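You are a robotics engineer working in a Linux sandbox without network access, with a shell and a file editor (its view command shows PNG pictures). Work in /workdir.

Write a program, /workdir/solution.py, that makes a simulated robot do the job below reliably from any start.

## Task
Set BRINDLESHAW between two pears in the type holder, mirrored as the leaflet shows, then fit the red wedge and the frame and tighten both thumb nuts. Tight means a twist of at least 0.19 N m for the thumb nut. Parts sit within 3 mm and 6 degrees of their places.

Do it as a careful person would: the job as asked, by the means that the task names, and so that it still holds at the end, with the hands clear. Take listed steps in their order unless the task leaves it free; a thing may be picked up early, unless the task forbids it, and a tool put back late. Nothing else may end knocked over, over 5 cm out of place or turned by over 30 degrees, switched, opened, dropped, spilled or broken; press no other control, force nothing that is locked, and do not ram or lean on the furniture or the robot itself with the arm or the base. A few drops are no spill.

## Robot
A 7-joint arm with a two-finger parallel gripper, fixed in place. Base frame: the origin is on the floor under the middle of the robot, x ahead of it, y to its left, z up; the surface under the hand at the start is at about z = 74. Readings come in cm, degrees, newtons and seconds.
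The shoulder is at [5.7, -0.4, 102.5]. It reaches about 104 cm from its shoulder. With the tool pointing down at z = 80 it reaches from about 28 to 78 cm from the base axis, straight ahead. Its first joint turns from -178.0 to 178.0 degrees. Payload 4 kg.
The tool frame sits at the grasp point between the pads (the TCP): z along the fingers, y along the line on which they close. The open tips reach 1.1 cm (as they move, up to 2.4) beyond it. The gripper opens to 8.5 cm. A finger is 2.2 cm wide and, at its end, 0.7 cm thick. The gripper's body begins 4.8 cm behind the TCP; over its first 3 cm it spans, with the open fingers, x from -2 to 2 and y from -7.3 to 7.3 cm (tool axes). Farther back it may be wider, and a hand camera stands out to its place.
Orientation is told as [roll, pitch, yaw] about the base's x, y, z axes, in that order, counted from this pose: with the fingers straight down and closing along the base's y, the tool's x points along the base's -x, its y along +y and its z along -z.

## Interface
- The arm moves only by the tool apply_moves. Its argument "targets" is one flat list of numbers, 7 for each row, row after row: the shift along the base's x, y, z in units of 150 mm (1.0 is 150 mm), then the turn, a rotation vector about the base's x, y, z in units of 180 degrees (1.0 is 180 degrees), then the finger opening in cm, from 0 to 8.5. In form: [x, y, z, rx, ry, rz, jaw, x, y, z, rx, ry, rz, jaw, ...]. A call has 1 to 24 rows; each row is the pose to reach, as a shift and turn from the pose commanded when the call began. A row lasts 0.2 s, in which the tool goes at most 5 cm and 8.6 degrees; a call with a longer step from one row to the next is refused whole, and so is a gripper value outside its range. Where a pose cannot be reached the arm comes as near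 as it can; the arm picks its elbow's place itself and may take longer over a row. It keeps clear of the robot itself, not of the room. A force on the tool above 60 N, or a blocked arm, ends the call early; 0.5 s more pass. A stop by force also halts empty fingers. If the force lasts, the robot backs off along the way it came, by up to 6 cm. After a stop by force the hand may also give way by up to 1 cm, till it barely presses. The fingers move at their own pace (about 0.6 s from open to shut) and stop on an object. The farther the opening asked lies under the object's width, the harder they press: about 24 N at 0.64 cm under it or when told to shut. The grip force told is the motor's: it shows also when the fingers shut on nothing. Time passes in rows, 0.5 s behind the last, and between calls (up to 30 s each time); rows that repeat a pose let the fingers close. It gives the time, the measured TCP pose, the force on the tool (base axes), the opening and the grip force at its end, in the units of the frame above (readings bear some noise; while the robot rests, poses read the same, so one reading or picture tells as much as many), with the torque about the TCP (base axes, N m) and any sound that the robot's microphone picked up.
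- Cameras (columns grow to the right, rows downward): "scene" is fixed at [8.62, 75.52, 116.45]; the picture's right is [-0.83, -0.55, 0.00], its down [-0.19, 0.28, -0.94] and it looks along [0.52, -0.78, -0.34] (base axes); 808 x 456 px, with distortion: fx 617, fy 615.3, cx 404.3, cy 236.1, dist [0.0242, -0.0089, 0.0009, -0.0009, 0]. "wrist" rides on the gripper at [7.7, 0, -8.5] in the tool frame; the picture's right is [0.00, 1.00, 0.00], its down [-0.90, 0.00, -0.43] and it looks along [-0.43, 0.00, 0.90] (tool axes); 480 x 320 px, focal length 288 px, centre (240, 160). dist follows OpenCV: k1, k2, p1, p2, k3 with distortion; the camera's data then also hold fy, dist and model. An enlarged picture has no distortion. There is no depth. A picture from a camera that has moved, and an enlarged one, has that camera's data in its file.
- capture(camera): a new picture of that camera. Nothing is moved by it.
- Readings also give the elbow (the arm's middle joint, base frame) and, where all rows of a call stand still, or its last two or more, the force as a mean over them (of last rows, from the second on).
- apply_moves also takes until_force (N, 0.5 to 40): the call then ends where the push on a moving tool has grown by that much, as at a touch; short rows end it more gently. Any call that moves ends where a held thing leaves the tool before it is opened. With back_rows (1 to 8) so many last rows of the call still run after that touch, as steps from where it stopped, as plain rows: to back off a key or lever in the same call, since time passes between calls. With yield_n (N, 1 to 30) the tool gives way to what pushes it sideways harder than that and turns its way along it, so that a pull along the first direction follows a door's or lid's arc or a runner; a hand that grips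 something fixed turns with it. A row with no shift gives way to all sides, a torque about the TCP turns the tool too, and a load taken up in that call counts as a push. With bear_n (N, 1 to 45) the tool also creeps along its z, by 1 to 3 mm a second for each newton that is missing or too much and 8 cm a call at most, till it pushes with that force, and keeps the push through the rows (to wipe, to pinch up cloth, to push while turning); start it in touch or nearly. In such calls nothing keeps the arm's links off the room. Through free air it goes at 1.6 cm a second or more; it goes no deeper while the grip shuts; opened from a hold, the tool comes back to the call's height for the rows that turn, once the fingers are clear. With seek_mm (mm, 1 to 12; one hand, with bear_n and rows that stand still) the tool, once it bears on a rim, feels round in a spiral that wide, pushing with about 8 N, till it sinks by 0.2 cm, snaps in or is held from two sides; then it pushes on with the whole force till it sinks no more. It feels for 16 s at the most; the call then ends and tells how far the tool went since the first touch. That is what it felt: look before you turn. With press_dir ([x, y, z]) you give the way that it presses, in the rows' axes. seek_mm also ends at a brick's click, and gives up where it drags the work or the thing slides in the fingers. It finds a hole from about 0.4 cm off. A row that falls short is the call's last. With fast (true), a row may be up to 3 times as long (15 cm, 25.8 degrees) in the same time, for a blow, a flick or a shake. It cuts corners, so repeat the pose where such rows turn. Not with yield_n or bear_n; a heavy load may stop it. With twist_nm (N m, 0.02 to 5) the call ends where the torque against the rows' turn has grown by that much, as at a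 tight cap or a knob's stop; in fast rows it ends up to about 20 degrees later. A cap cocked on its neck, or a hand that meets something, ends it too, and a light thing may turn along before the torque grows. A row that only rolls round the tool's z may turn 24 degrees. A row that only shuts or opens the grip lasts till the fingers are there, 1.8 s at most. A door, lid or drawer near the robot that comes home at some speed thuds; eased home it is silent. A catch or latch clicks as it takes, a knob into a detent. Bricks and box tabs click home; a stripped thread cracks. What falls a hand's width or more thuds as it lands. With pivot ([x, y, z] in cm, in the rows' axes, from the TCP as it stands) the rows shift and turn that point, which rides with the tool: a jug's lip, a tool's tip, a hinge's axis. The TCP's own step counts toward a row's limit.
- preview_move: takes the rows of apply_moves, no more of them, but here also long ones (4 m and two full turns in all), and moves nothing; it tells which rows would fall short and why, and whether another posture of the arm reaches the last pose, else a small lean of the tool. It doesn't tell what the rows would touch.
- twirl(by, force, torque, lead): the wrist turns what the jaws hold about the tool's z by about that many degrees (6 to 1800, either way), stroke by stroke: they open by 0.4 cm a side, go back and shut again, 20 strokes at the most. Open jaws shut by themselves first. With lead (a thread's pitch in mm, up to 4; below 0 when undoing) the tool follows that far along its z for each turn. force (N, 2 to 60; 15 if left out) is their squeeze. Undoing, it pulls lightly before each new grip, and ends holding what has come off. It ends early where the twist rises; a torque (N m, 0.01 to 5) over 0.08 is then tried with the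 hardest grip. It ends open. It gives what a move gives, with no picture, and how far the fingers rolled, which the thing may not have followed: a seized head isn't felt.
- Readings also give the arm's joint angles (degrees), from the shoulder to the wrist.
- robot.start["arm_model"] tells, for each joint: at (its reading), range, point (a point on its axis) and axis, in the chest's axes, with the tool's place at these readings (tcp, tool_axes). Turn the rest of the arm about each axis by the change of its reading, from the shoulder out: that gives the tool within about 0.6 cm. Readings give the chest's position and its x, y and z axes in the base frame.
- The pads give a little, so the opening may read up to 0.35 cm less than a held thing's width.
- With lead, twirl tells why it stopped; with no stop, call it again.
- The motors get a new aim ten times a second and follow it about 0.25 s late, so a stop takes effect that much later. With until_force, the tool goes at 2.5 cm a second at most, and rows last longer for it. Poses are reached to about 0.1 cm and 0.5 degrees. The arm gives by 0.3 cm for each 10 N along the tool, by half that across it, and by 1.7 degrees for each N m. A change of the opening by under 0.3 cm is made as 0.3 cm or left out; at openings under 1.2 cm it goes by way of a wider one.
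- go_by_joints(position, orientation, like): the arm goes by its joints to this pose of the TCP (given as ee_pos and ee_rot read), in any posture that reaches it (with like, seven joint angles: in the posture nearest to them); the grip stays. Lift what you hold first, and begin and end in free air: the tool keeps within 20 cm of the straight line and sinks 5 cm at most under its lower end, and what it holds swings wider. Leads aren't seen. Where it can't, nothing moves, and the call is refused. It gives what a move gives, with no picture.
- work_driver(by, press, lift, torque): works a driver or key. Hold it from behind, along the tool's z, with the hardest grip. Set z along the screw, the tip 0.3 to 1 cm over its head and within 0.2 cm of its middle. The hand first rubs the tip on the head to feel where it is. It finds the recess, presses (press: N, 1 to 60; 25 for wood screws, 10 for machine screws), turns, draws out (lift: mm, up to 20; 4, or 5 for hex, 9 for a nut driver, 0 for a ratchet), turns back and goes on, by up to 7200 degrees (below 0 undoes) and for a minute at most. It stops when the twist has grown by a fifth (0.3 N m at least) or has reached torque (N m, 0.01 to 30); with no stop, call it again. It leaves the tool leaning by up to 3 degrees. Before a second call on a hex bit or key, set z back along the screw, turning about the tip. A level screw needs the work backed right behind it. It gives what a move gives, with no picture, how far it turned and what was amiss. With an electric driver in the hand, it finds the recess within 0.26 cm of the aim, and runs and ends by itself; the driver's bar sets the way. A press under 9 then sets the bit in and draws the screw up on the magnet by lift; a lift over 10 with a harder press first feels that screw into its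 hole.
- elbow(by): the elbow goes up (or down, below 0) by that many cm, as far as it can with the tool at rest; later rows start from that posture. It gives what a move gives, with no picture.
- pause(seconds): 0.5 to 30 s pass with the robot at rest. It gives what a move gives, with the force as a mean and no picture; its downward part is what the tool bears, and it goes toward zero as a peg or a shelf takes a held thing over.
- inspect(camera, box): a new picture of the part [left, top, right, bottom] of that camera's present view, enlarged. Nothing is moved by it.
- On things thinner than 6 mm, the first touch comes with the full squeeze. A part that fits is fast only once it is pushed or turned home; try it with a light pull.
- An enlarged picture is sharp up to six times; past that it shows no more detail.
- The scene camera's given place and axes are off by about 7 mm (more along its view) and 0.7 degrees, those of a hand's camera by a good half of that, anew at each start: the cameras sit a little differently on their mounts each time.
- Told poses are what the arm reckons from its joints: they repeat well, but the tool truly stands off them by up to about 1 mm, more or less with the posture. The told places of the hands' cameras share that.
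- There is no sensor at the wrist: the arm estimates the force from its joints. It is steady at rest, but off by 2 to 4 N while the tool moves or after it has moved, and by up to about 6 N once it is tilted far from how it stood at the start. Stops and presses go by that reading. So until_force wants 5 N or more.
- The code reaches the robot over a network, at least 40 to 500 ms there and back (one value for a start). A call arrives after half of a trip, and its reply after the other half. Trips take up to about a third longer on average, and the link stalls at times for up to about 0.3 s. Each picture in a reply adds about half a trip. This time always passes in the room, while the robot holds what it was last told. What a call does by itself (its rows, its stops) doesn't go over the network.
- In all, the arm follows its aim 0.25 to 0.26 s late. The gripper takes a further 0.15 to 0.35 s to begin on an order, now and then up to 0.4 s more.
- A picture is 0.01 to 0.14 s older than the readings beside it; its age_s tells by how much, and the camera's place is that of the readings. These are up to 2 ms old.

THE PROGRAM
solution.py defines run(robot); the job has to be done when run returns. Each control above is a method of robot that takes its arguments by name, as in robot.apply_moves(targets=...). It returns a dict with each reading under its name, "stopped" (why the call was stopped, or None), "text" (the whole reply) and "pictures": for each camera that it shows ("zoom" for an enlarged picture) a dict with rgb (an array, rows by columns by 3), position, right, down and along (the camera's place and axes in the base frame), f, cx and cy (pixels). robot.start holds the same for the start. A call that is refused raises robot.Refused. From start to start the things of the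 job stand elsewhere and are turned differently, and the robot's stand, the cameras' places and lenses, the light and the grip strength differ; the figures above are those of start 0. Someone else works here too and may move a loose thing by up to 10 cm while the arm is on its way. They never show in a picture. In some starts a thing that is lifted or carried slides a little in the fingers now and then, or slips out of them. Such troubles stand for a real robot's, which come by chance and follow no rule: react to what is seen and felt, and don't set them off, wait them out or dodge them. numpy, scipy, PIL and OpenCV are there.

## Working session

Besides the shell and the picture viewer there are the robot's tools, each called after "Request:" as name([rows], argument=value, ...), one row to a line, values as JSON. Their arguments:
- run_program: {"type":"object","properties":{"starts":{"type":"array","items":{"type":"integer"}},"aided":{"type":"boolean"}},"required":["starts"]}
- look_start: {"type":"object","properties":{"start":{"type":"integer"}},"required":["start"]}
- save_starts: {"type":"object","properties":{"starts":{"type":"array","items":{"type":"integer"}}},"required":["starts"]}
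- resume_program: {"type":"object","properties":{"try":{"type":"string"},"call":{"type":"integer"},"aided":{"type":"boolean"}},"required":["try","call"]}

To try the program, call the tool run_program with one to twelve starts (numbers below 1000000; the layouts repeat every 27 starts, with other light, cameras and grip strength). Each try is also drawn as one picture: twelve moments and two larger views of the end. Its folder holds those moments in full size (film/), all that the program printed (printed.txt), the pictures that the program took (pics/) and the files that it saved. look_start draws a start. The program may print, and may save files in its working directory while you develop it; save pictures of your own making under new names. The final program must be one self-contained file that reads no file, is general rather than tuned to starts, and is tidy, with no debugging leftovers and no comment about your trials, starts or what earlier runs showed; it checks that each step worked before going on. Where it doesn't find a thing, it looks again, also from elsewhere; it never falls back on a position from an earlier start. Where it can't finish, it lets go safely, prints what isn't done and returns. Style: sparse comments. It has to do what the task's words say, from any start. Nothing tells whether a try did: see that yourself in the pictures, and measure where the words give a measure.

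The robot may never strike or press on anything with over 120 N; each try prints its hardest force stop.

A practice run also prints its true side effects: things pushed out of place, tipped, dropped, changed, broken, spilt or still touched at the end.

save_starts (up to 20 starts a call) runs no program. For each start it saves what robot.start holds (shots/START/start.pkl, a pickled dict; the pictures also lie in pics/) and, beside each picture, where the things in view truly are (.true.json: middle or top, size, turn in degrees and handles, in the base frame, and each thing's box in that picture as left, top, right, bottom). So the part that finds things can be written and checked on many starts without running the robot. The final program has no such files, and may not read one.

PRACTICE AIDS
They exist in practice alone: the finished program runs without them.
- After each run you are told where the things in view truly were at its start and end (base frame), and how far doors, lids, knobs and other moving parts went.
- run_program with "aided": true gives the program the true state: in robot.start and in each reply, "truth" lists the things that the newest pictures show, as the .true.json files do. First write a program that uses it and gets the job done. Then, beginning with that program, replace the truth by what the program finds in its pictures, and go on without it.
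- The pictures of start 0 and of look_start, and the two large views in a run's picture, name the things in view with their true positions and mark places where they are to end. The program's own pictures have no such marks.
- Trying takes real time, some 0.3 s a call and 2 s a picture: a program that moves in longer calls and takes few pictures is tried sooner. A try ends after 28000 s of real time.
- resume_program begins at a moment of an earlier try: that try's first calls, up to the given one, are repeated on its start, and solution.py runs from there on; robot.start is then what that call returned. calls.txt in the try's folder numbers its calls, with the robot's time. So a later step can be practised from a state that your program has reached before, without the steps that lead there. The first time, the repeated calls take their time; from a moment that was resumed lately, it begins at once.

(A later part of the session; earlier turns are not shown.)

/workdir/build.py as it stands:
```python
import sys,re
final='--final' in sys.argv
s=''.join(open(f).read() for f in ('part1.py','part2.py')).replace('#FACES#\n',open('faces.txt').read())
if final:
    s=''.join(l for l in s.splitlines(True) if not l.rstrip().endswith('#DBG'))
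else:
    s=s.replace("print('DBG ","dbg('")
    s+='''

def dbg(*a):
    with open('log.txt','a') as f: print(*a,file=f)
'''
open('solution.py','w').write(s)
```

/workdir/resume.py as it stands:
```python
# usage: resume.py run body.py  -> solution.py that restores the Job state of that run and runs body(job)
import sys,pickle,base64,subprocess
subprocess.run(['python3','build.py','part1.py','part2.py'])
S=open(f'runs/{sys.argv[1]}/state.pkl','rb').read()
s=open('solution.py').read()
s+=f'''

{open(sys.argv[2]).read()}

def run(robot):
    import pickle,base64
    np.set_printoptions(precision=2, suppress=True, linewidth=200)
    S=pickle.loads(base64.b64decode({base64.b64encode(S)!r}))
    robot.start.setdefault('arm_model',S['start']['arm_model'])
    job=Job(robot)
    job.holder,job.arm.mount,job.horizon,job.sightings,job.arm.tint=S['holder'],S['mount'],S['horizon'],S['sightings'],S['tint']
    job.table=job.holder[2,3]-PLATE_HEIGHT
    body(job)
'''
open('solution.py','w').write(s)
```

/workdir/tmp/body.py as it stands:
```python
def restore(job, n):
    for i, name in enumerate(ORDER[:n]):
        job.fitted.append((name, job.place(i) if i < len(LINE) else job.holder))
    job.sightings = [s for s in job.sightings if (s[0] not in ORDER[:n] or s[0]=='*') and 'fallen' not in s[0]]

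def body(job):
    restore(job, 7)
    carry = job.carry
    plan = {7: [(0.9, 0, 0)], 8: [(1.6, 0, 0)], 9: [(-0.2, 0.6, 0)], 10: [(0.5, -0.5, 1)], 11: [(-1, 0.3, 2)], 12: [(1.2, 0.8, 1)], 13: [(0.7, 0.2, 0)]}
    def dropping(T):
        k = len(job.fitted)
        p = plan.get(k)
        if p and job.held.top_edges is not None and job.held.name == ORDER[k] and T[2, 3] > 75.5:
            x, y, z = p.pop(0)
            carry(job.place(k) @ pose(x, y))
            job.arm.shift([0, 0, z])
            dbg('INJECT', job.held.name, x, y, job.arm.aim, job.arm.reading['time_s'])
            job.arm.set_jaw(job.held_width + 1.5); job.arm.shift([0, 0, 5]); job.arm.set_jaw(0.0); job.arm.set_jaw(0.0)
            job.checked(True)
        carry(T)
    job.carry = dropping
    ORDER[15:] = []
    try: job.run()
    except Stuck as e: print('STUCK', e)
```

```bash
cd /workdir && wc -l part1.py part2.py build.py resume.py && cat part1.py
```

```text
  769 part1.py
  744 part2.py
   13 build.py
   20 resume.py
 1546 total
"""Sets a mirrored line of foil type, wedges it, fits the frame and tightens its nuts.

Units are cm and degrees. Poses are 4x4 matrices in the base frame. A part's origin is the
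middle of its foot, with x along the line of type and z up. The hand's origin is the TCP, with
z up when the fingers point down, y along their closing line and the camera on the -x side.
"""
import collections
import contextlib
import itertools

import cv2
import numpy as np
from scipy.ndimage import gaussian_filter1d
from scipy.optimize import least_squares
from scipy.spatial.transform import Rotation

LINE = ["*", *"BRINDLESHAW", "*", "wedge"]  # from the holder's right end; * is a pear
ORDER = [*LINE, "frame", "nut", "nut"]

PLATE_SIZE = (31.6, 4.6)
PLATE_HEIGHT = 2.6
BASE_HALF = (17.5, 4.2)
SLOT_END = 10.45
SLOT_DEPTH = 0.6
WINDOW_SIZE = (20.92, 2.1)
STUD_PLACE = 14.0
TRAY_FLOOR = 0.4
REST_HEIGHT = 1.4
TABLE_GUESS = 74.0

PAD_HALF = 1.1
CAMERA_TILT = 25.5
CAMERA_PLACE = (-7.69, 0.0, 8.42)
PICTURE_SIZE = np.array([480, 320])
FOCAL = 288.0
FRAME_VIEW = (100, 0, 380, 187)

# Width of each sort, and the outline of its face as seen from above, in 0.01 mm.
#FACES#

BRIGHT = (0.5, 0.5, 0.0)
PALE = (0.0, 0.0, 1.0)
DARK = (0.0, 0.0, -1.0)
RED = (0.7, -1.4, 0.7)
BLUE = (-0.6, 0.0, 1.0)
WARM = (1.0, 0.0, -1.0)
COLD = (-1.0, 0.0, 1.0)
YELLOW = (-1.0, 2.0, -1.0)


class Trouble(Exception):
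    """A step went wrong and may be tried again."""


class Unreachable(Trouble):
    """No grasp of a part is within reach."""


class Stuck(Exception):
    """The job cannot go on."""


def pose(x=0.0, y=0.0, z=0.0, yaw=0.0, pitch=0.0, roll=0.0):
    T = np.eye(4)
    T[:3, :3] = Rotation.from_euler("ZYX", [yaw, pitch, roll], degrees=True).as_matrix()
    T[:3, 3] = x, y, z
    return T


def numbers(T):
    """x, y, z, yaw, pitch and roll of a pose."""
    yaw = np.arctan2(T[1, 0], T[0, 0])
    pitch = np.arctan2(-T[2, 0], np.hypot(T[0, 0], T[1, 0]))
    return np.r_[T[:3, 3], np.degrees([yaw, pitch, np.arctan2(T[2, 1], T[2, 2])])]


def relative(A, B):
    return np.linalg.inv(A) @ B


def transform(T, points):
    return np.asarray(points, float) @ T[:3, :3].T + T[:3, 3]


def wrap(angle, period=360):
    return (angle + period / 2) % period - period / 2


def bearing(point):
    return np.degrees(np.arctan2(point[1], point[0]))


def heading(angle):
    return np.array([np.cos(np.radians(angle)), np.sin(np.radians(angle)), 0.0])


def apart(A, B):
    return np.linalg.norm(A[:2, 3] - B[:2, 3])


def lean(T):
    return np.degrees(np.arccos(np.clip(T[2, 2], -1, 1)))


def rectangle(length, width):
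    return np.array([[-1, -1], [1, -1], [1, 1], [-1, 1]]) * [length / 2, width / 2]


def circle(radius, sides=40):
    return radius * np.array([heading(a)[:2] for a in np.arange(sides) * 360 / sides])


def raised(polygon, z):
    return np.c_[polygon, np.full(len(polygon), z)]


def segments(corners):
    return list(zip(corners, np.roll(corners, -1, axis=0)))


def edge_points(lines, colour, step):
    """Rows of point, direction and colour mix; the mix is higher to the left of each line."""
    rows = [np.zeros((0, 9))]
    for a, b in lines:
        length = np.linalg.norm(b - a)
        count = max(1, round(length / step))
        points = a + (np.arange(count)[:, None] + 0.5) / count * (b - a)
        rows.append(np.c_[points, np.tile(np.r_[(b - a) / length, colour], (count, 1))])
    return np.vstack(rows)


class Part:
    """Size and visible edges of a part.

    tips is the fingertips' height over its foot, turn the angle after which it looks the same.
    """

    def __init__(self, name, size, tips, edges, turn=360):
        self.name, self.tips, self.top_edges, self.turn = name, tips, edges, turn
        self.width, self.depth, self.height = size
        self.kind = "sort" if name in FACES else name

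    def edges(self, view, T):
        return self.top_edges

    def held(self):
        """The part as seen between the pads."""
        return self

    def face(self):
        """The part as seen when its neighbours hide all but its top."""
        return Part(self.name, (self.width, self.depth, self.height), 0, self.top_edges)

    def top(self, T):
        return transform(T, [0, 0, self.height])

    def box(self, T):
        """The corners of the box that holds it."""
        return transform(T, np.vstack([raised(rectangle(self.width, self.depth), z)
                                       for z in (0, self.height)]))


class Block(Part):
    """A convex part, whose silhouette counts as well."""

    corners = None

    def silhouette(self, view, T):
        pixels = view.project(transform(T, self.corners)).astype(np.float32)
        return segments(self.corners[cv2.convexHull(pixels, True, True, False)[:, 0]])


class Sort(Block):
    def __init__(self, name):
        width, text = FACES[name]
        self.outline = [np.array([p.split(",") for p in loop.split()], float) / 1000
                     for loop in text.split("/")]
        lines = [line for loop in self.outline for line in segments(raised(loop, 2.3))]
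        super().__init__(name, (width, 2.0, 2.3), 0.85, edge_points(lines, BRIGHT, 0.06),
                         180 if name in "HIO" else 360)
        self.corners = np.vstack([raised(rectangle(width, 2.0), z) for z in (0, 2.1)])

    def edges(self, view, T):
        foot = [(a, b) for a, b in self.silhouette(view, T) if a[2] == b[2] == 0]
        return np.vstack([self.top_edges, edge_points(foot, DARK, 0.08)])


class Wedge(Block):
    """From above, its tapered foot hardly shows."""

    FOOT = raised(rectangle(0.6, 1.75), 0)

    def __init__(self, hidden_above=np.inf):
        self.corners = np.vstack([raised(rectangle(1.1, 1.94), 0.5),
                                  raised(rectangle(1.09, 1.98), 2.0)])
        self.hidden_above = hidden_above
        top = edge_points(segments(self.corners[4:]), (1.3, -0.7, 0), 0.06)
        super().__init__("wedge", (1.1, 2.0, 2.0), 0.85, top, 180)

    def edges(self, view, T):
        outer = self.silhouette(view, T)
        known = {(*a, *b) for a, b in outer}
        inner = [(a, b) for a, b in segments(self.corners[4:]) if (*a, *b) not in known]
        edges = np.vstack([edge_points(outer, RED, 0.06), edge_points(inner, (1, 0, 0), 0.06)])
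        return edges[(np.abs(edges[:, 4]) > 0.9) | (edges[:, 2] < self.hidden_above)]

    def held(self):
        return Wedge(hidden_above=self.tips)


class Fallen(Block):
    """A sort or the wedge, any way up on the bare table."""

    def __init__(self, part):
        wedge = part.name == "wedge"
        super().__init__(part.name, (part.width, part.depth, part.height), 0,
                         part.top_edges[:0] if wedge else part.top_edges)
        self.corners = np.vstack([part.corners, Wedge.FOOT]) if wedge else part.corners

    def edges(self, view, T):
        eye = relative(T, view.pose)[:3, 3]
        outline = edge_points(self.silhouette(view, T), WARM, 0.06)
        return np.vstack([outline, self.top_edges]) if eye[2] > 0.5 * np.linalg.norm(eye) else outline


class Frame(Part):
    def __init__(self):
        outer = segments(raised(rectangle(*PLATE_SIZE), 0.6))
        window = segments(raised(rectangle(*WINDOW_SIZE)[::-1], 0.6))
        holes = [line for x in (-STUD_PLACE, STUD_PLACE)
                 for line in segments(raised(circle(0.365, 20)[::-1] + [x, 0], 0.6))]
        edges = np.vstack([edge_points(outer[::2] + window[::2], BLUE, 0.25),
                           edge_points(outer[1::2] + window[1::2] + holes, BLUE, 0.1)])
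        super().__init__("frame", (*PLATE_SIZE, 0.6), 0.1, edges, 180)

    def edges(self, view, T):
        """Its outline from any side: where a wall shows, that is the wall's foot."""
        edges, eye = self.top_edges.copy(), relative(T, view.pose)[:3, 3]
        edges[np.cross(edges[:, 3:6], eye - edges[:, :3])[:, 2] < 0, 2] = 0
        edges[:, 6:] = COLD
        return edges

    def held(self):
        return self.face()


def make_parts():
    parts = {part.name: part for part in [*map(Sort, FACES), Wedge(), Frame()]}
    plate = segments(raised(rectangle(*PLATE_SIZE), 0))
    edges = np.vstack([edge_points(plate[::2], PALE, 0.25), edge_points(plate[1::2], PALE, 0.1)])
    parts["holder"] = Part("holder", (*PLATE_SIZE, 0), 0, edges, 180)
    rings = segments(raised(circle(1.205, 72), 1.0)) + segments(raised(circle(0.33)[::-1], 1.0))
    parts["nut"] = Part("nut", (2.55, 2.55, 1.0), 0.25, edge_points(rings, BRIGHT, 1), 0)
    return parts


PARTS = make_parts()


def place_in_slot(index):
    """A piece's pose relative to the holder; the slot's play is shared out along the line."""
    widths = [PARTS[name].width for name in LINE[:index + 1]]
    play = 0.2 if LINE[index] == "wedge" else 0.07 + 0.006 * index
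    return pose(SLOT_END - sum(widths) + widths[-1] / 2 - play, 0, -SLOT_DEPTH)


def line_of_faces():
    rows = []
    for index, name in enumerate(LINE[:-1]):
        edges = PARTS[name].top_edges[::2]
        rows.append(np.c_[transform(place_in_slot(index), edges[:, :3]), edges[:, 3:]])
    return Part("line", (2 * SLOT_END, 2.0, 1.7), 0, np.vstack(rows))


class View:
    """A hand-camera picture. mount is the camera's true pose relative to its told one."""

    def __init__(self, picture, mount, tint=1.0):
        self.rgb = np.float32(picture["rgb"]) / np.float32(tint)
        self.focal = picture["f"]
        self.centre = np.array([picture["cx"], picture["cy"]]) - 0.5
        self.told = np.eye(4)
        axes = np.array([picture["right"], picture["down"], picture["along"]]).T
        self.told[:3, :3] = Rotation.from_matrix(axes).as_matrix()
        self.told[:3, 3] = picture["position"]
        self.pose = self.told @ mount

    def project(self, points):
        local = (points - self.pose[:3, 3]) @ self.pose[:3, :3]
        return self.focal * local[..., :2] / np.maximum(local[..., 2:], 0.1) + self.centre

    def shows(self, points):
        pixels = self.project(points)
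        return ((pixels > 0) & (pixels < PICTURE_SIZE - 1)).all(-1)

    def on_plane(self, pixels, z):
        rays = np.c_[(np.asarray(pixels) - self.centre) / self.focal, np.ones(len(pixels))]
        rays = rays @ self.pose[:3, :3].T
        return self.pose[:3, 3] + rays * (z - self.pose[2, 3]) / np.minimum(rays[:, 2:], -0.2)

    def sample(self, pixels, rgb=None):
        """Colours at these pixels; NaN outside the picture."""
        pixels = pixels.astype(np.float32)
        return cv2.remap(self.rgb if rgb is None else rgb, pixels[..., 0], pixels[..., 1],
                         cv2.INTER_LINEAR, borderValue=(np.nan,) * 3)


class Plan:
    """A picture redrawn as a map of one level plane."""

    def __init__(self, view, z, cell):
        corners = view.on_plane(rectangle(*PICTURE_SIZE) + PICTURE_SIZE / 2, z)
        self.z, self.cell, self.origin = z, cell, corners.min(0)[:2]
        columns, rows = (np.ptp(corners, axis=0)[:2] / cell).astype(int) + 1
        grid = self.points(np.stack(np.meshgrid(np.arange(columns), np.arange(rows)), -1))
        shrink = cell * view.focal / np.linalg.norm(corners.mean(0) - view.pose[:3, 3])
        smooth = cv2.GaussianBlur(view.rgb, (0, 0), 0.4 * shrink) if shrink > 1.5 else None
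        rgb = view.sample(view.project(grid), smooth)
        self.seen = np.isfinite(rgb[..., 0])
        self.rgb = np.nan_to_num(rgb)

    def points(self, cells):
        xy = self.origin + np.asarray(cells, float) * self.cell
        return np.concatenate([xy, np.full(xy.shape[:-1] + (1,), self.z)], -1)

    def mix(self, colour):
        return self.rgb @ np.float32(colour)

    def disc(self, diameter):
        return cv2.getStructuringElement(cv2.MORPH_ELLIPSE, (int(diameter / self.cell) | 1,) * 2)

    def white(self, blur, contrast):
        """Where it is colourless and this much brighter than the grey table."""
        rgb = cv2.GaussianBlur(self.rgb, (0, 0), blur / self.cell)
        low = rgb.min(-1)
        grey = low > 0.84 * rgb.max(-1)
        white = np.uint8(grey & (low > contrast * np.median(low[grey] if grey.any() else low)))
        return cv2.morphologyEx(white, cv2.MORPH_OPEN, self.disc(0.5))

    def boxes(self, mask):
        """Middle, yaw of the long side, length and width of each blob."""
        found = []
        for contour in cv2.findContours(mask.astype(np.uint8), cv2.RETR_EXTERNAL,
                                        cv2.CHAIN_APPROX_SIMPLE)[0]:
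            middle, (a, b), angle = cv2.minAreaRect(contour)
            found.append((self.points(middle), angle if a > b else angle + 90,
                          (max(a, b) + 1) * self.cell, (min(a, b) + 1) * self.cell))
        return found


class Match:
    """Where a picture shows the edges of a part, looked for within reach of pose T."""

    def __init__(self, view, part, T, reach):
        edges = part.edges(view, T)
        points = transform(T, edges[:, :3])
        pixels = view.project(points)
        along = view.project(points + 0.01 * edges[:, 3:6] @ T[:3, :3].T) - pixels
        normals = np.c_[-along[:, 1], along[:, 0]]
        normals /= np.linalg.norm(normals, axis=1, keepdims=True) + 1e-9
        scale = view.focal / np.linalg.norm(points - view.pose[:3, 3], axis=1)
        inside = ((pixels > 4) & (pixels < PICTURE_SIZE - 5)).all(1)
        span = max(3, int(reach * np.median(scale[inside]))) if inside.any() else 3
        steps = np.arange(-span, span + 0.1, 0.5)
        colours = view.sample(pixels[:, None] + steps[:, None] * normals[:, None])
        profile = (colours * edges[:, None, 6:]).sum(-1)
        fall = np.nan_to_num(-2 * gaussian_filter1d(profile, 1.8, 1, order=1, mode="nearest"))
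        peaks = (fall[:, 1:-1] >= fall[:, :-2]) & (fall[:, 1:-1] > fall[:, 2:])
        best = (peaks * fall[:, 1:-1] * (1 - 0.5 * (steps[1:-1] / span) ** 2)).argmax(1)
        rows = np.arange(len(edges))
        before, peak, after = (fall[rows, best + k] for k in range(3))
        offset = steps[best + 1] + 0.25 * (before - after) / np.minimum(before - 2 * peak + after,
                                                                        -1e-6)
        good = inside & peaks[rows, best] & (peak > 4)
        self.view, self.visible = view, inside.sum()
        self.points, self.normals, self.scale = edges[good, :3], normals[good], scale[good]
        self.pixels = pixels[good] + offset[good, None] * self.normals

    def errors(self, T, spread=0.0):
        """Distances from the edges seen, in cm. spread is how far, in pixels, they bleed out."""
        off = self.view.project(transform(T, self.points)) - self.pixels
        return ((off * self.normals).sum(1) + spread) / self.scale


def agreement(matches, T, spread, tolerance=0.02):
    """The share of the part's edges in view that lie where pose T puts them."""
    close = sum((np.abs(m.errors(T, spread)) < np.maximum(tolerance, 0.8 / m.scale)).sum()
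< truncated lines 394-474 >
...ace = cv2.GaussianBlur(draw(part.outline, yaw), (0, 0), 0.7).ravel()
                face = (face - face[mask].mean()) * mask
                self.labels.append((name, yaw))
                faces.append(face / np.linalg.norm(face))
                masks.append(mask)
        self.faces, self.masks = np.float32(faces).T, np.float32(masks).T

    def read(self, plan, light, middle):
        """Name, pose and likeness of the face about this point."""
        cell = (middle[:2] - plan.origin) / plan.cell
        side = 2 * self.HALF + 1
        patch = cv2.getRectSubPix(light, (side + 2 * self.PLAY,) * 2, tuple(cell))
        windows = np.lib.stride_tricks.sliding_window_view(patch - patch.mean(), (side, side))
        windows = windows.reshape(-1, side * side)
        spread = windows ** 2 @ self.masks - (windows @ self.masks) ** 2 / self.masks.sum(0)
        likeness = windows @ self.faces / np.sqrt(np.maximum(spread, 0) + 1e4)
        window, label = np.unravel_index(likeness.argmax(), likeness.shape)
        row, column = divmod(window, 2 * self.PLAY + 1)
        x, y, z = plan.points(cell + [column - self.PLAY, row - self.PLAY])
        name, yaw = self.labels[label]
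        return name, pose(x, y, z - PARTS[name].height, yaw), float(likeness.max())

    def find(self, view, floor):
        plan = Plan(view, floor + PARTS["*"].height, self.CELL)
        light = plan.mix(BRIGHT)
        strokes = cv2.morphologyEx(light, cv2.MORPH_TOPHAT, plan.disc(1.6))
        near = cv2.dilate(strokes, plan.disc(1.0))
        red, green, blue = np.moveaxis(plan.rgb, -1, 0)
        yellow = (blue < 0.92 * light) & (green > 0.82 * red)
        mask = np.uint8((strokes > np.maximum(40, 0.6 * near)) & yellow)
        joined = cv2.morphologyEx(mask, cv2.MORPH_CLOSE, plan.disc(0.5))
        middles = {(*middle.round(1),) for middle, _, length, width
                   in plan.boxes(mask) + plan.boxes(joined) if 1.0 < length < 3.2 and width > 0.2}
        readings = [self.read(plan, light, np.array(middle)) for middle in middles]
        found = []
        # One stem of a wider letter may pass for an I.
        for name, T, likeness in sorted(readings, key=lambda r: 0.08 * (r[0] == "I") - r[2]):
            whole = view.shows(raised(circle(1.3, 12) + T[:2, 3], plan.z)).all()
            if likeness > 0.85 and whole and all(apart(T, other) > 1.1 for _, other, _ in found):
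                found.append((name, T, likeness))
        return found


def find_wedges(view, floor):
    plan = Plan(view, floor + 1.5, 0.07)
    red = cv2.GaussianBlur(plan.mix(RED), (0, 0), 1)
    return [("wedge", pose(*middle[:2], floor, yaw + 90), 0.8)
            for middle, yaw, length, width in plan.boxes(red > max(25, 0.45 * red.max()))
            if 1.5 < length < 4 and 0.7 < width < 3]


def find_fallen(view, floor, kind):
    """Pose on the floor, length and width of each upturned side of a sort, wedge or nut."""
    plan = Plan(view, floor + 1.6, 0.07)
    rgb = cv2.GaussianBlur(plan.rgb, (0, 0), 1)
    if kind == "nut":
        mask = plan.white(0.15, 1.45)
    elif kind == "sort":
        mask = rgb @ YELLOW > 0.25 * rgb.mean(-1) + 2
    else:
        red = cv2.morphologyEx(rgb @ RED, cv2.MORPH_OPEN, plan.disc(0.5))
        mask = red > np.maximum(25, 0.55 * cv2.dilate(red, plan.disc(3)))
    shortest, widest = (2.2, 1.9) if kind == "nut" else (1.7, 3)
    grid = raised(np.mgrid[-3:4, -3:4].reshape(2, -1).T / 9, 1.6)
    found = []
    for middle, yaw, length, width in plan.boxes(
            cv2.morphologyEx(np.uint8(mask), cv2.MORPH_OPEN, plan.disc(0.5))):
        T = pose(*middle[:2], floor, yaw)
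        green = view.sample(view.project(transform(T, grid * [length, width, 1]))[None])[0, :, 1]
        lettered = kind == "sort" and not np.percentile(green, 5) > 0.5 * np.median(green)
        if shortest < length < 3.3 and 0.6 < width < widest and not lettered:
            found.append((T, length, width))
    return found


def resting_pose(views, model, place):
    """Which way up a fallen piece lies at a place whose yaw follows its sides, or None."""
    results = []
    for turn in Rotation.create_group("O").as_matrix():
        T = place.copy()
        T[:3, :3] = place[:3, :3] @ turn
        T = T @ pose(z=-model.height / 2)
        T = lifted(T, place[2, 3] - model.box(T)[:, 2].min())
        T, quality = fit(views, model, T, (0.15, 0.15, 0.15, 2, 2, 2), 0.3)
        results.append(((quality - 0.4) * sum(len(model.edges(view, T)) for view in views), T))
    print('DBG resting', [(round(s), relative(place, T)[:3, 2].round().astype(int).tolist()) for s, T in sorted(results, key=lambda r: -r[0])[:8]])  #DBG
    score, T = max(results, key=lambda result: result[0])
    return T if score > -100 else None


def find_nuts(view, floor):
    """A nut that lies on something higher than the floor shows it by its size."""
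    nut = PARTS["nut"]
    plan = Plan(view, floor + nut.height, 0.07)
    white = plan.rgb.min(-1)
    radius = np.hypot(*np.mgrid[-23:24, -23:24]) * plan.cell
    ring = cv2.GaussianBlur(np.float32((radius > 0.33) & (radius < 1.23)), (0, 0), 1)
    likeness = cv2.matchTemplate(white, ring, cv2.TM_CCOEFF_NORMED)
    likeness *= cv2.matchTemplate(white, ring, cv2.TM_CCOEFF) > 20 * ring.size * ring.var()
    found = []
    for cell in np.argwhere((likeness > 0.74) & (likeness == cv2.dilate(likeness, plan.disc(2)))):
        T = pose(*plan.points(cell[::-1] + 23)[:2], floor)
        sized, quality = fit([view], nut, T, (0.5, 0.5, 3, 0, 0, 0), 0.3)
        off_floor = quality > 0.5 and 0.9 < sized[2, 3] - floor < 5
        found.append(("nut", sized if off_floor else T, float(likeness[tuple(cell)])))
    return found


def find_holders(view, z):
    """Poses of silver plates on a brown base."""
    holder, plan = PARTS["holder"], Plan(view, z, 0.12)
    image = cv2.GaussianBlur(plan.rgb.min(-1), (0, 0), 1)
    low, high = np.percentile(image[plan.seen], [40, 99])
    base = np.array([[[x, y, 0] for x in range(-14, 15) for y in (-2.9, 2.9)]])
    found = []
    for share in (0.35, 0.55, 0.75):
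        for middle, yaw, length, width in plan.boxes(image > low + share * (high - low)):
            if abs(length - holder.width) < 3 and 3.5 < width < 7:
                T, quality = fit([view], holder, pose(*middle, yaw), (1, 1, 1, 2, 0, 0), 1.0)
                red, _, blue = view.sample(view.project(transform(T, base)))[0].T
                brown = np.mean(red - blue > 0.15 * (red + blue)) > 0.5
                if brown and quality > 0.5 and abs(T[2, 3] - z) < 2:
                    found.append((quality, T))
    return [T for _, T in sorted(found, key=lambda result: -result[0])[:1]]


def find_frames(view, floor):
    """The frame may lie flat or lean on something."""
    frame, plan = PARTS["frame"], Plan(view, floor + 0.6, 0.12)
    image = cv2.GaussianBlur(plan.mix(COLD), (0, 0), 1)
    low, high = np.percentile(image[plan.seen], [50, 99.5])
    found = []
    for middle, yaw, length, width in plan.boxes(image > low + 0.25 * (high - low)):
        if abs(length - frame.width) < 4 and 1.5 < width < 7:
            for roll in (0, 45, -45):
                guess = pose(*middle[:2], floor, yaw, 0, roll)
                T, quality = fit([view], frame, guess, (1, 1, 1, 2, 1, 8), 1.0)
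                if quality > 0.5 and abs(T[2, 3] - floor) < 2.5 and lean(T) < 75:
                    found.append(("frame", T if lean(T) > 5 else pose(*numbers(T)[:4]), quality))
    return sorted(found, key=lambda sighting: -sighting[2])[:1]


def clutter(view, middle, points):
    """The share of these points that do not look like the bare ground round middle."""
    ring = middle + raised(np.vstack([circle(radius) for radius in (2.5, 3.5, 4.5)]), 0)
    ground, colours = (np.log(view.sample(view.project(p[None]))[0] + 5) for p in (ring, points))
    return np.mean(np.abs(colours - np.nanmedian(ground, axis=0)).max(1) > 0.6)


def right_way_up(view, part, T):
    """Of a nearly symmetric face's two turns, the one that suits its outline better."""
    face, results = part.face(), []
    for yaw in (0, 180):
        turned = fit([view], face, T @ pose(yaw=yaw), (0.2, 0.2, 0.2, 3, 0.5, 0.5), 0.1)[0]
        errors = Match(view, face, turned, 0.08).errors(turned)
        results.append((np.minimum(np.abs(errors - np.median(errors)), 0.02).mean(), yaw))
    print('DBG way up', np.array(results)[:, 0] * 1000)  #DBG
    return T @ pose(yaw=min(results)[1])


def tip_reach(opening):
    """How far the fingertips stand beyond the TCP."""
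    return np.sqrt(5.7 ** 2 - (opening / 2 - 0.6) ** 2) - 3.28


class Arm:
    """Straight moves of the hand. aim holds its commanded x, y, z, yaw, pitch and roll."""

    def __init__(self, robot):
        self.robot, self.reading = robot, robot.start
        self.jaw = float(np.clip(self.reading["width"], 0, 8.5))
        self.mount, self.tint = np.eye(4), np.ones(3)
        self.aim = self.measured()
        model = robot.start["arm_model"]
        joints = np.array(model["point"])
        self.shoulder = np.array(self.reading["chest position"]) + [*joints[0, :2], joints[1, 2]]
        self.upper, self.fore = np.linalg.norm(np.diff(joints[[1, 3, 5]], axis=0), axis=1)
        self.wrist = np.linalg.norm(joints[5] - model["tcp"])

    def reaches(self, T):
        """Whether the hand gets there with the elbow up and the wrist bent, but not too far."""
        wrist = transform(T, [0, 0, self.wrist]) - self.shoulder
        distance = np.linalg.norm(wrist)
        if not 26 < distance < self.upper + self.fore - 1.2:
            return False
        out = wrist / distance
        across = heading(bearing(wrist) - 90)
        along = (self.fore ** 2 - self.upper ** 2 + distance ** 2) / (2 * distance * self.fore)
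        forearm = along * out - np.sqrt(1 - along ** 2) * np.cross(across, out)
        return forearm @ T[:3, 2] < 0.42 and np.cross(forearm, T[:3, 2]) @ across > 0.22

    def measured(self):
        """The hand's pose as read; its yaw counts whole turns as the last joint does."""
        place = self.reading["ee_pos"]
        roll, pitch, yaw = self.reading["ee_rot"]
        by_joint = self.reading["joint angles"][6] + 180 + bearing(place)
        return np.r_[place, by_joint + wrap(yaw - by_joint), pitch, roll]

    def hand(self):
        return pose(*self.aim)

    def camera(self):
        axes = np.array([[0, 1, 0, 0], [1, 0, 0, 0], [0, 0, -1, 0], [0, 0, 0, 1]])
        return self.hand() @ pose(*CAMERA_PLACE, pitch=-CAMERA_TILT) @ axes @ self.mount

    def follow(self, path, jaw=None, **options):
        """Runs through these aims. False if a touch, a loss or the arm's reach ended it."""
        self.jaw = self.jaw if jaw is None else float(np.clip(jaw, 0, 8.5))
        for first in range(0, len(path), 20):
            start, rows = self.hand(), []
            for aim in path[first:first + 20]:
                turn = Rotation.from_matrix(pose(*aim)[:3, :3] @ start[:3, :3].T)
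                rows += [*(aim[:3] - start[:3, 3]) / 15, *turn.as_rotvec() / np.pi, self.jaw]
            self.reading = self.robot.apply_moves(targets=[float(v) for v in rows], **options)
            now = self.measured()
            now[3] = aim[3] + wrap(now[3] - aim[3])
            if self.reading["stopped"] or "out of reach" in self.reading["text"]:
                self.aim = now
                return False
            self.aim = aim.copy()
        return True

    def go(self, goal, jaw=None, step=4.0, rest=1, **options):
        change = goal - self.aim
        count = int(max(np.linalg.norm(change[:3]) / step, np.abs(change[3:]).sum() / 8.3)) + 1
        path = [self.aim + change * (k + 1) / count for k in range(count)]
        return self.follow(path + path[-1:] * rest, jaw, **options)

    def adjust(self, T, **options):
        """To pose T, turning the short way."""
        goal = numbers(T)
        goal[3] = self.aim[3] + wrap(goal[3] - self.aim[3])
        return self.go(goal, **options)

    def shift(self, offset, **options):
        return self.go(self.aim + np.r_[offset, 0, 0, 0], **options)

    def unfold(self):
        """Takes up the posture that the rest reckons with: elbow on top, joints mid-range."""
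        try:
            self.reading = self.robot.go_by_joints(
                position=[45, 0, TABLE_GUESS + 32], orientation=[0, 0, 180], like=[0, 12, 0, 90, 0, 78, 0])
        except self.robot.Refused:
            self.raise_elbow()
        self.aim = self.measured()
        print('DBG unfolded', self.reading['joint angles'], self.reading['time_s'])  #DBG

    def is_folded(self):
        _, shoulder, upper, _, fore, wrist, _ = self.reading["joint angles"]
        return abs(upper) > 80 or abs(fore) > 90 or wrist < 0 or shoulder < -30

    def raise_elbow(self):
        if abs(self.reading["joint angles"][2]) > 12:
            self.reading = self.robot.elbow(by=20)
            print('DBG elbow', self.reading['joint angles'], self.measured() - self.aim)  #DBG

    def set_jaw(self, opening):
        self.follow([self.aim] * 5, opening)
        return self.reading["width"]

    def twirl(self, **options):
        """Screws on with the fingers. True if the twist rose to the torque asked."""
        self.reading = self.robot.twirl(**options)
        self.aim, self.jaw = self.measured(), self.reading["width"]
        print('DBG twirl', options, self.reading['fingers rolled'], self.reading['stopped'], self.aim)  #DBG
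        return "torque" in (self.reading["stopped"] or "")

    def picture(self, point=None, span=None):
        """The whole view, or one enlarged about a point so as to be span cm high."""
        if point is None:
            return View(self.robot.capture(camera="wrist")["pictures"]["wrist"], self.mount, self.tint)
        x, y, depth = transform(np.linalg.inv(self.camera()), point)
        half = PICTURE_SIZE / 2 * np.clip(span * FOCAL / depth / PICTURE_SIZE[1], 1 / 6, 0.95)
        middle = np.clip(PICTURE_SIZE / 2 + FOCAL * np.array([x, y]) / depth,
                         half, PICTURE_SIZE - half)
        return self.enlarged([*middle - half, *middle + half])

    def enlarged(self, box):
        reply = self.robot.inspect(camera="wrist", box=[float(v) for v in box])
        return View(reply["pictures"]["zoom"], self.mount, self.tint)


def unwound(T):
    """The numbers of a hand pose, with the yaw that the last joint allows."""
    aim = numbers(T)
    middle = bearing(aim) + 180
    aim[3] = middle + wrap(aim[3] - middle)
    return aim


def lifted(T, height):
    return pose(z=height) @ T


def hand_for(camera):
    """The hand pose for a camera that looks down the z axis of this pose."""
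    return camera @ pose(pitch=CAMERA_TILT) @ pose(*-np.array(CAMERA_PLACE))


def camera_above(point, height, yaw):
    """The hand pose for a camera straight over a point; at yaw 180 it is on the robot's side."""
    return hand_for(pose(*point[:2], point[2] + height, bearing(point) + yaw))
```

```bash
cd /workdir && cat build.py resume.py tmp/body.py
```

```text
import sys,re
final='--final' in sys.argv
s=''.join(open(f).read() for f in ('part1.py','part2.py')).replace('#FACES#\n',open('faces.txt').read())
if final:
    s=''.join(l for l in s.splitlines(True) if not l.rstrip().endswith('#DBG'))
else:
    s=s.replace("print('DBG ","dbg('")
    s+='''

def dbg(*a):
    with open('log.txt','a') as f: print(*a,file=f)
'''
open('solution.py','w').write(s)
# usage: resume.py run body.py  -> solution.py that restores the Job state of that run and runs body(job)
import sys,pickle,base64,subprocess
subprocess.run(['python3','build.py','part1.py','part2.py'])
S=open(f'runs/{sys.argv[1]}/state.pkl','rb').read()
s=open('solution.py').read()
s+=f'''

{open(sys.argv[2]).read()}

def run(robot):
    import pickle,base64
    np.set_printoptions(precision=2, suppress=True, linewidth=200)
    S=pickle.loads(base64.b64decode({base64.b64encode(S)!r}))
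    robot.start.setdefault('arm_model',S['start']['arm_model'])
    job=Job(robot)
    job.holder,job.arm.mount,job.horizon,job.sightings,job.arm.tint=S['holder'],S['mount'],S['horizon'],S['sightings'],S['tint']
    job.table=job.holder[2,3]-PLATE_HEIGHT
    body(job)
'''
open('solution.py','w').write(s)
def restore(job, n):
    for i, name in enumerate(ORDER[:n]):
        job.fitted.append((name, job.place(i) if i < len(LINE) else job.holder))
    job.sightings = [s for s in job.sightings if (s[0] not in ORDER[:n] or s[0]=='*') and 'fallen' not in s[0]]

def body(job):
    restore(job, 7)
    carry = job.carry
    plan = {7: [(0.9, 0, 0)], 8: [(1.6, 0, 0)], 9: [(-0.2, 0.6, 0)], 10: [(0.5, -0.5, 1)], 11: [(-1, 0.3, 2)], 12: [(1.2, 0.8, 1)], 13: [(0.7, 0.2, 0)]}
    def dropping(T):
        k = len(job.fitted)
        p = plan.get(k)
        if p and job.held.top_edges is not None and job.held.name == ORDER[k] and T[2, 3] > 75.5:
            x, y, z = p.pop(0)
            carry(job.place(k) @ pose(x, y))
            job.arm.shift([0, 0, z])
            dbg('INJECT', job.held.name, x, y, job.arm.aim, job.arm.reading['time_s'])
            job.arm.set_jaw(job.held_width + 1.5); job.arm.shift([0, 0, 5]); job.arm.set_jaw(0.0); job.arm.set_jaw(0.0)
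            job.checked(True)
        carry(T)
    job.carry = dropping
    ORDER[15:] = []
    try: job.run()
    except Stuck as e: print('STUCK', e)
```

```bash
cd /workdir && sed -n 345,440p part1.py
```

```text
            middle, (a, b), angle = cv2.minAreaRect(contour)
            found.append((self.points(middle), angle if a > b else angle + 90,
                          (max(a, b) + 1) * self.cell, (min(a, b) + 1) * self.cell))
        return found


class Match:
    """Where a picture shows the edges of a part, looked for within reach of pose T."""

    def __init__(self, view, part, T, reach):
        edges = part.edges(view, T)
        points = transform(T, edges[:, :3])
        pixels = view.project(points)
        along = view.project(points + 0.01 * edges[:, 3:6] @ T[:3, :3].T) - pixels
        normals = np.c_[-along[:, 1], along[:, 0]]
        normals /= np.linalg.norm(normals, axis=1, keepdims=True) + 1e-9
        scale = view.focal / np.linalg.norm(points - view.pose[:3, 3], axis=1)
        inside = ((pixels > 4) & (pixels < PICTURE_SIZE - 5)).all(1)
        span = max(3, int(reach * np.median(scale[inside]))) if inside.any() else 3
        steps = np.arange(-span, span + 0.1, 0.5)
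        colours = view.sample(pixels[:, None] + steps[:, None] * normals[:, None])
        profile = (colours * edges[:, None, 6:]).sum(-1)
        fall = np.nan_to_num(-2 * gaussian_filter1d(profile, 1.8, 1, order=1, mode="nearest"))
        peaks = (fall[:, 1:-1] >= fall[:, :-2]) & (fall[:, 1:-1] > fall[:, 2:])
        best = (peaks * fall[:, 1:-1] * (1 - 0.5 * (steps[1:-1] / span) ** 2)).argmax(1)
        rows = np.arange(len(edges))
        before, peak, after = (fall[rows, best + k] for k in range(3))
        offset = steps[best + 1] + 0.25 * (before - after) / np.minimum(before - 2 * peak + after,
                                                                        -1e-6)
        good = inside & peaks[rows, best] & (peak > 4)
        self.view, self.visible = view, inside.sum()
        self.points, self.normals, self.scale = edges[good, :3], normals[good], scale[good]
        self.pixels = pixels[good] + offset[good, None] * self.normals

    def errors(self, T, spread=0.0):
        """Distances from the edges seen, in cm. spread is how far, in pixels, they bleed out."""
        off = self.view.project(transform(T, self.points)) - self.pixels
        return ((off * self.normals).sum(1) + spread) / self.scale


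def agreement(matches, T, spread, tolerance=0.02):
    """The share of the part's edges in view that lie where pose T puts them."""
    close = sum((np.abs(m.errors(T, spread)) < np.maximum(tolerance, 0.8 / m.scale)).sum()
                for m in matches)
    return close / max(20, sum(m.visible for m in matches))


def solve(errors, x, scale):
    """Robust least squares for unknowns that are about 1 in size and likely near 0."""
    for _ in range(6):
        now = errors(x)
        slope = np.stack([(errors(x + 1e-3 * e) - now) / 1e-3 for e in np.eye(len(x))], 1)
        weighted = slope.T / (scale ** 2 + now ** 2)
        x = x - np.linalg.solve(weighted @ slope + np.eye(len(x)), weighted @ now + x)
    return x


def fit(views, part, guess, slack, reach):
    """The pose near guess that suits the pictures best, and how well it does.

    slack tells how far x, y, z, yaw, pitch and roll may be off.
    """
    x, T = np.zeros(7), guess
    reaches = [reach]
    while reaches[-1] > 0.07:
        reaches.append(0.6 * reaches[-1])
    for reach in reaches + reaches[-1:]:
        matches = [Match(view, part, T, reach) for view in views]

        def errors(x):
            moved = guess @ pose(*x[:6] * slack)
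            return np.concatenate([m.errors(moved, 0.3 * x[6]) for m in matches])

        x = solve(errors, x, max(0.012, 0.25 * reach))
        T = guess @ pose(*x[:6] * slack)
    return T, agreement(matches, T, 0.3 * x[6])


def calibrate(views, holder):
    """The camera's true mount and the holder's pose, from views of the holder."""
    slack = np.array([0.5, 0.5, 0.5, 0.6, 0.6, 0.6, 1, 1, 1, 2, 0.3])
    x = np.zeros(len(slack))

    def apply(x):
        values = x * slack
        mount = pose(*values[:6])
        for view in views:
            view.pose = view.told @ mount
        return mount, holder @ pose(*values[6:10]), values[10]

    for reach in (1.0, 0.7, 0.5, 0.3, 0.15, 0.1):
        T = apply(x)[1]
        matches = [Match(view, PARTS["holder"], T, reach) for view in views]

        def errors(x):
            state = apply(x)[1:]
```

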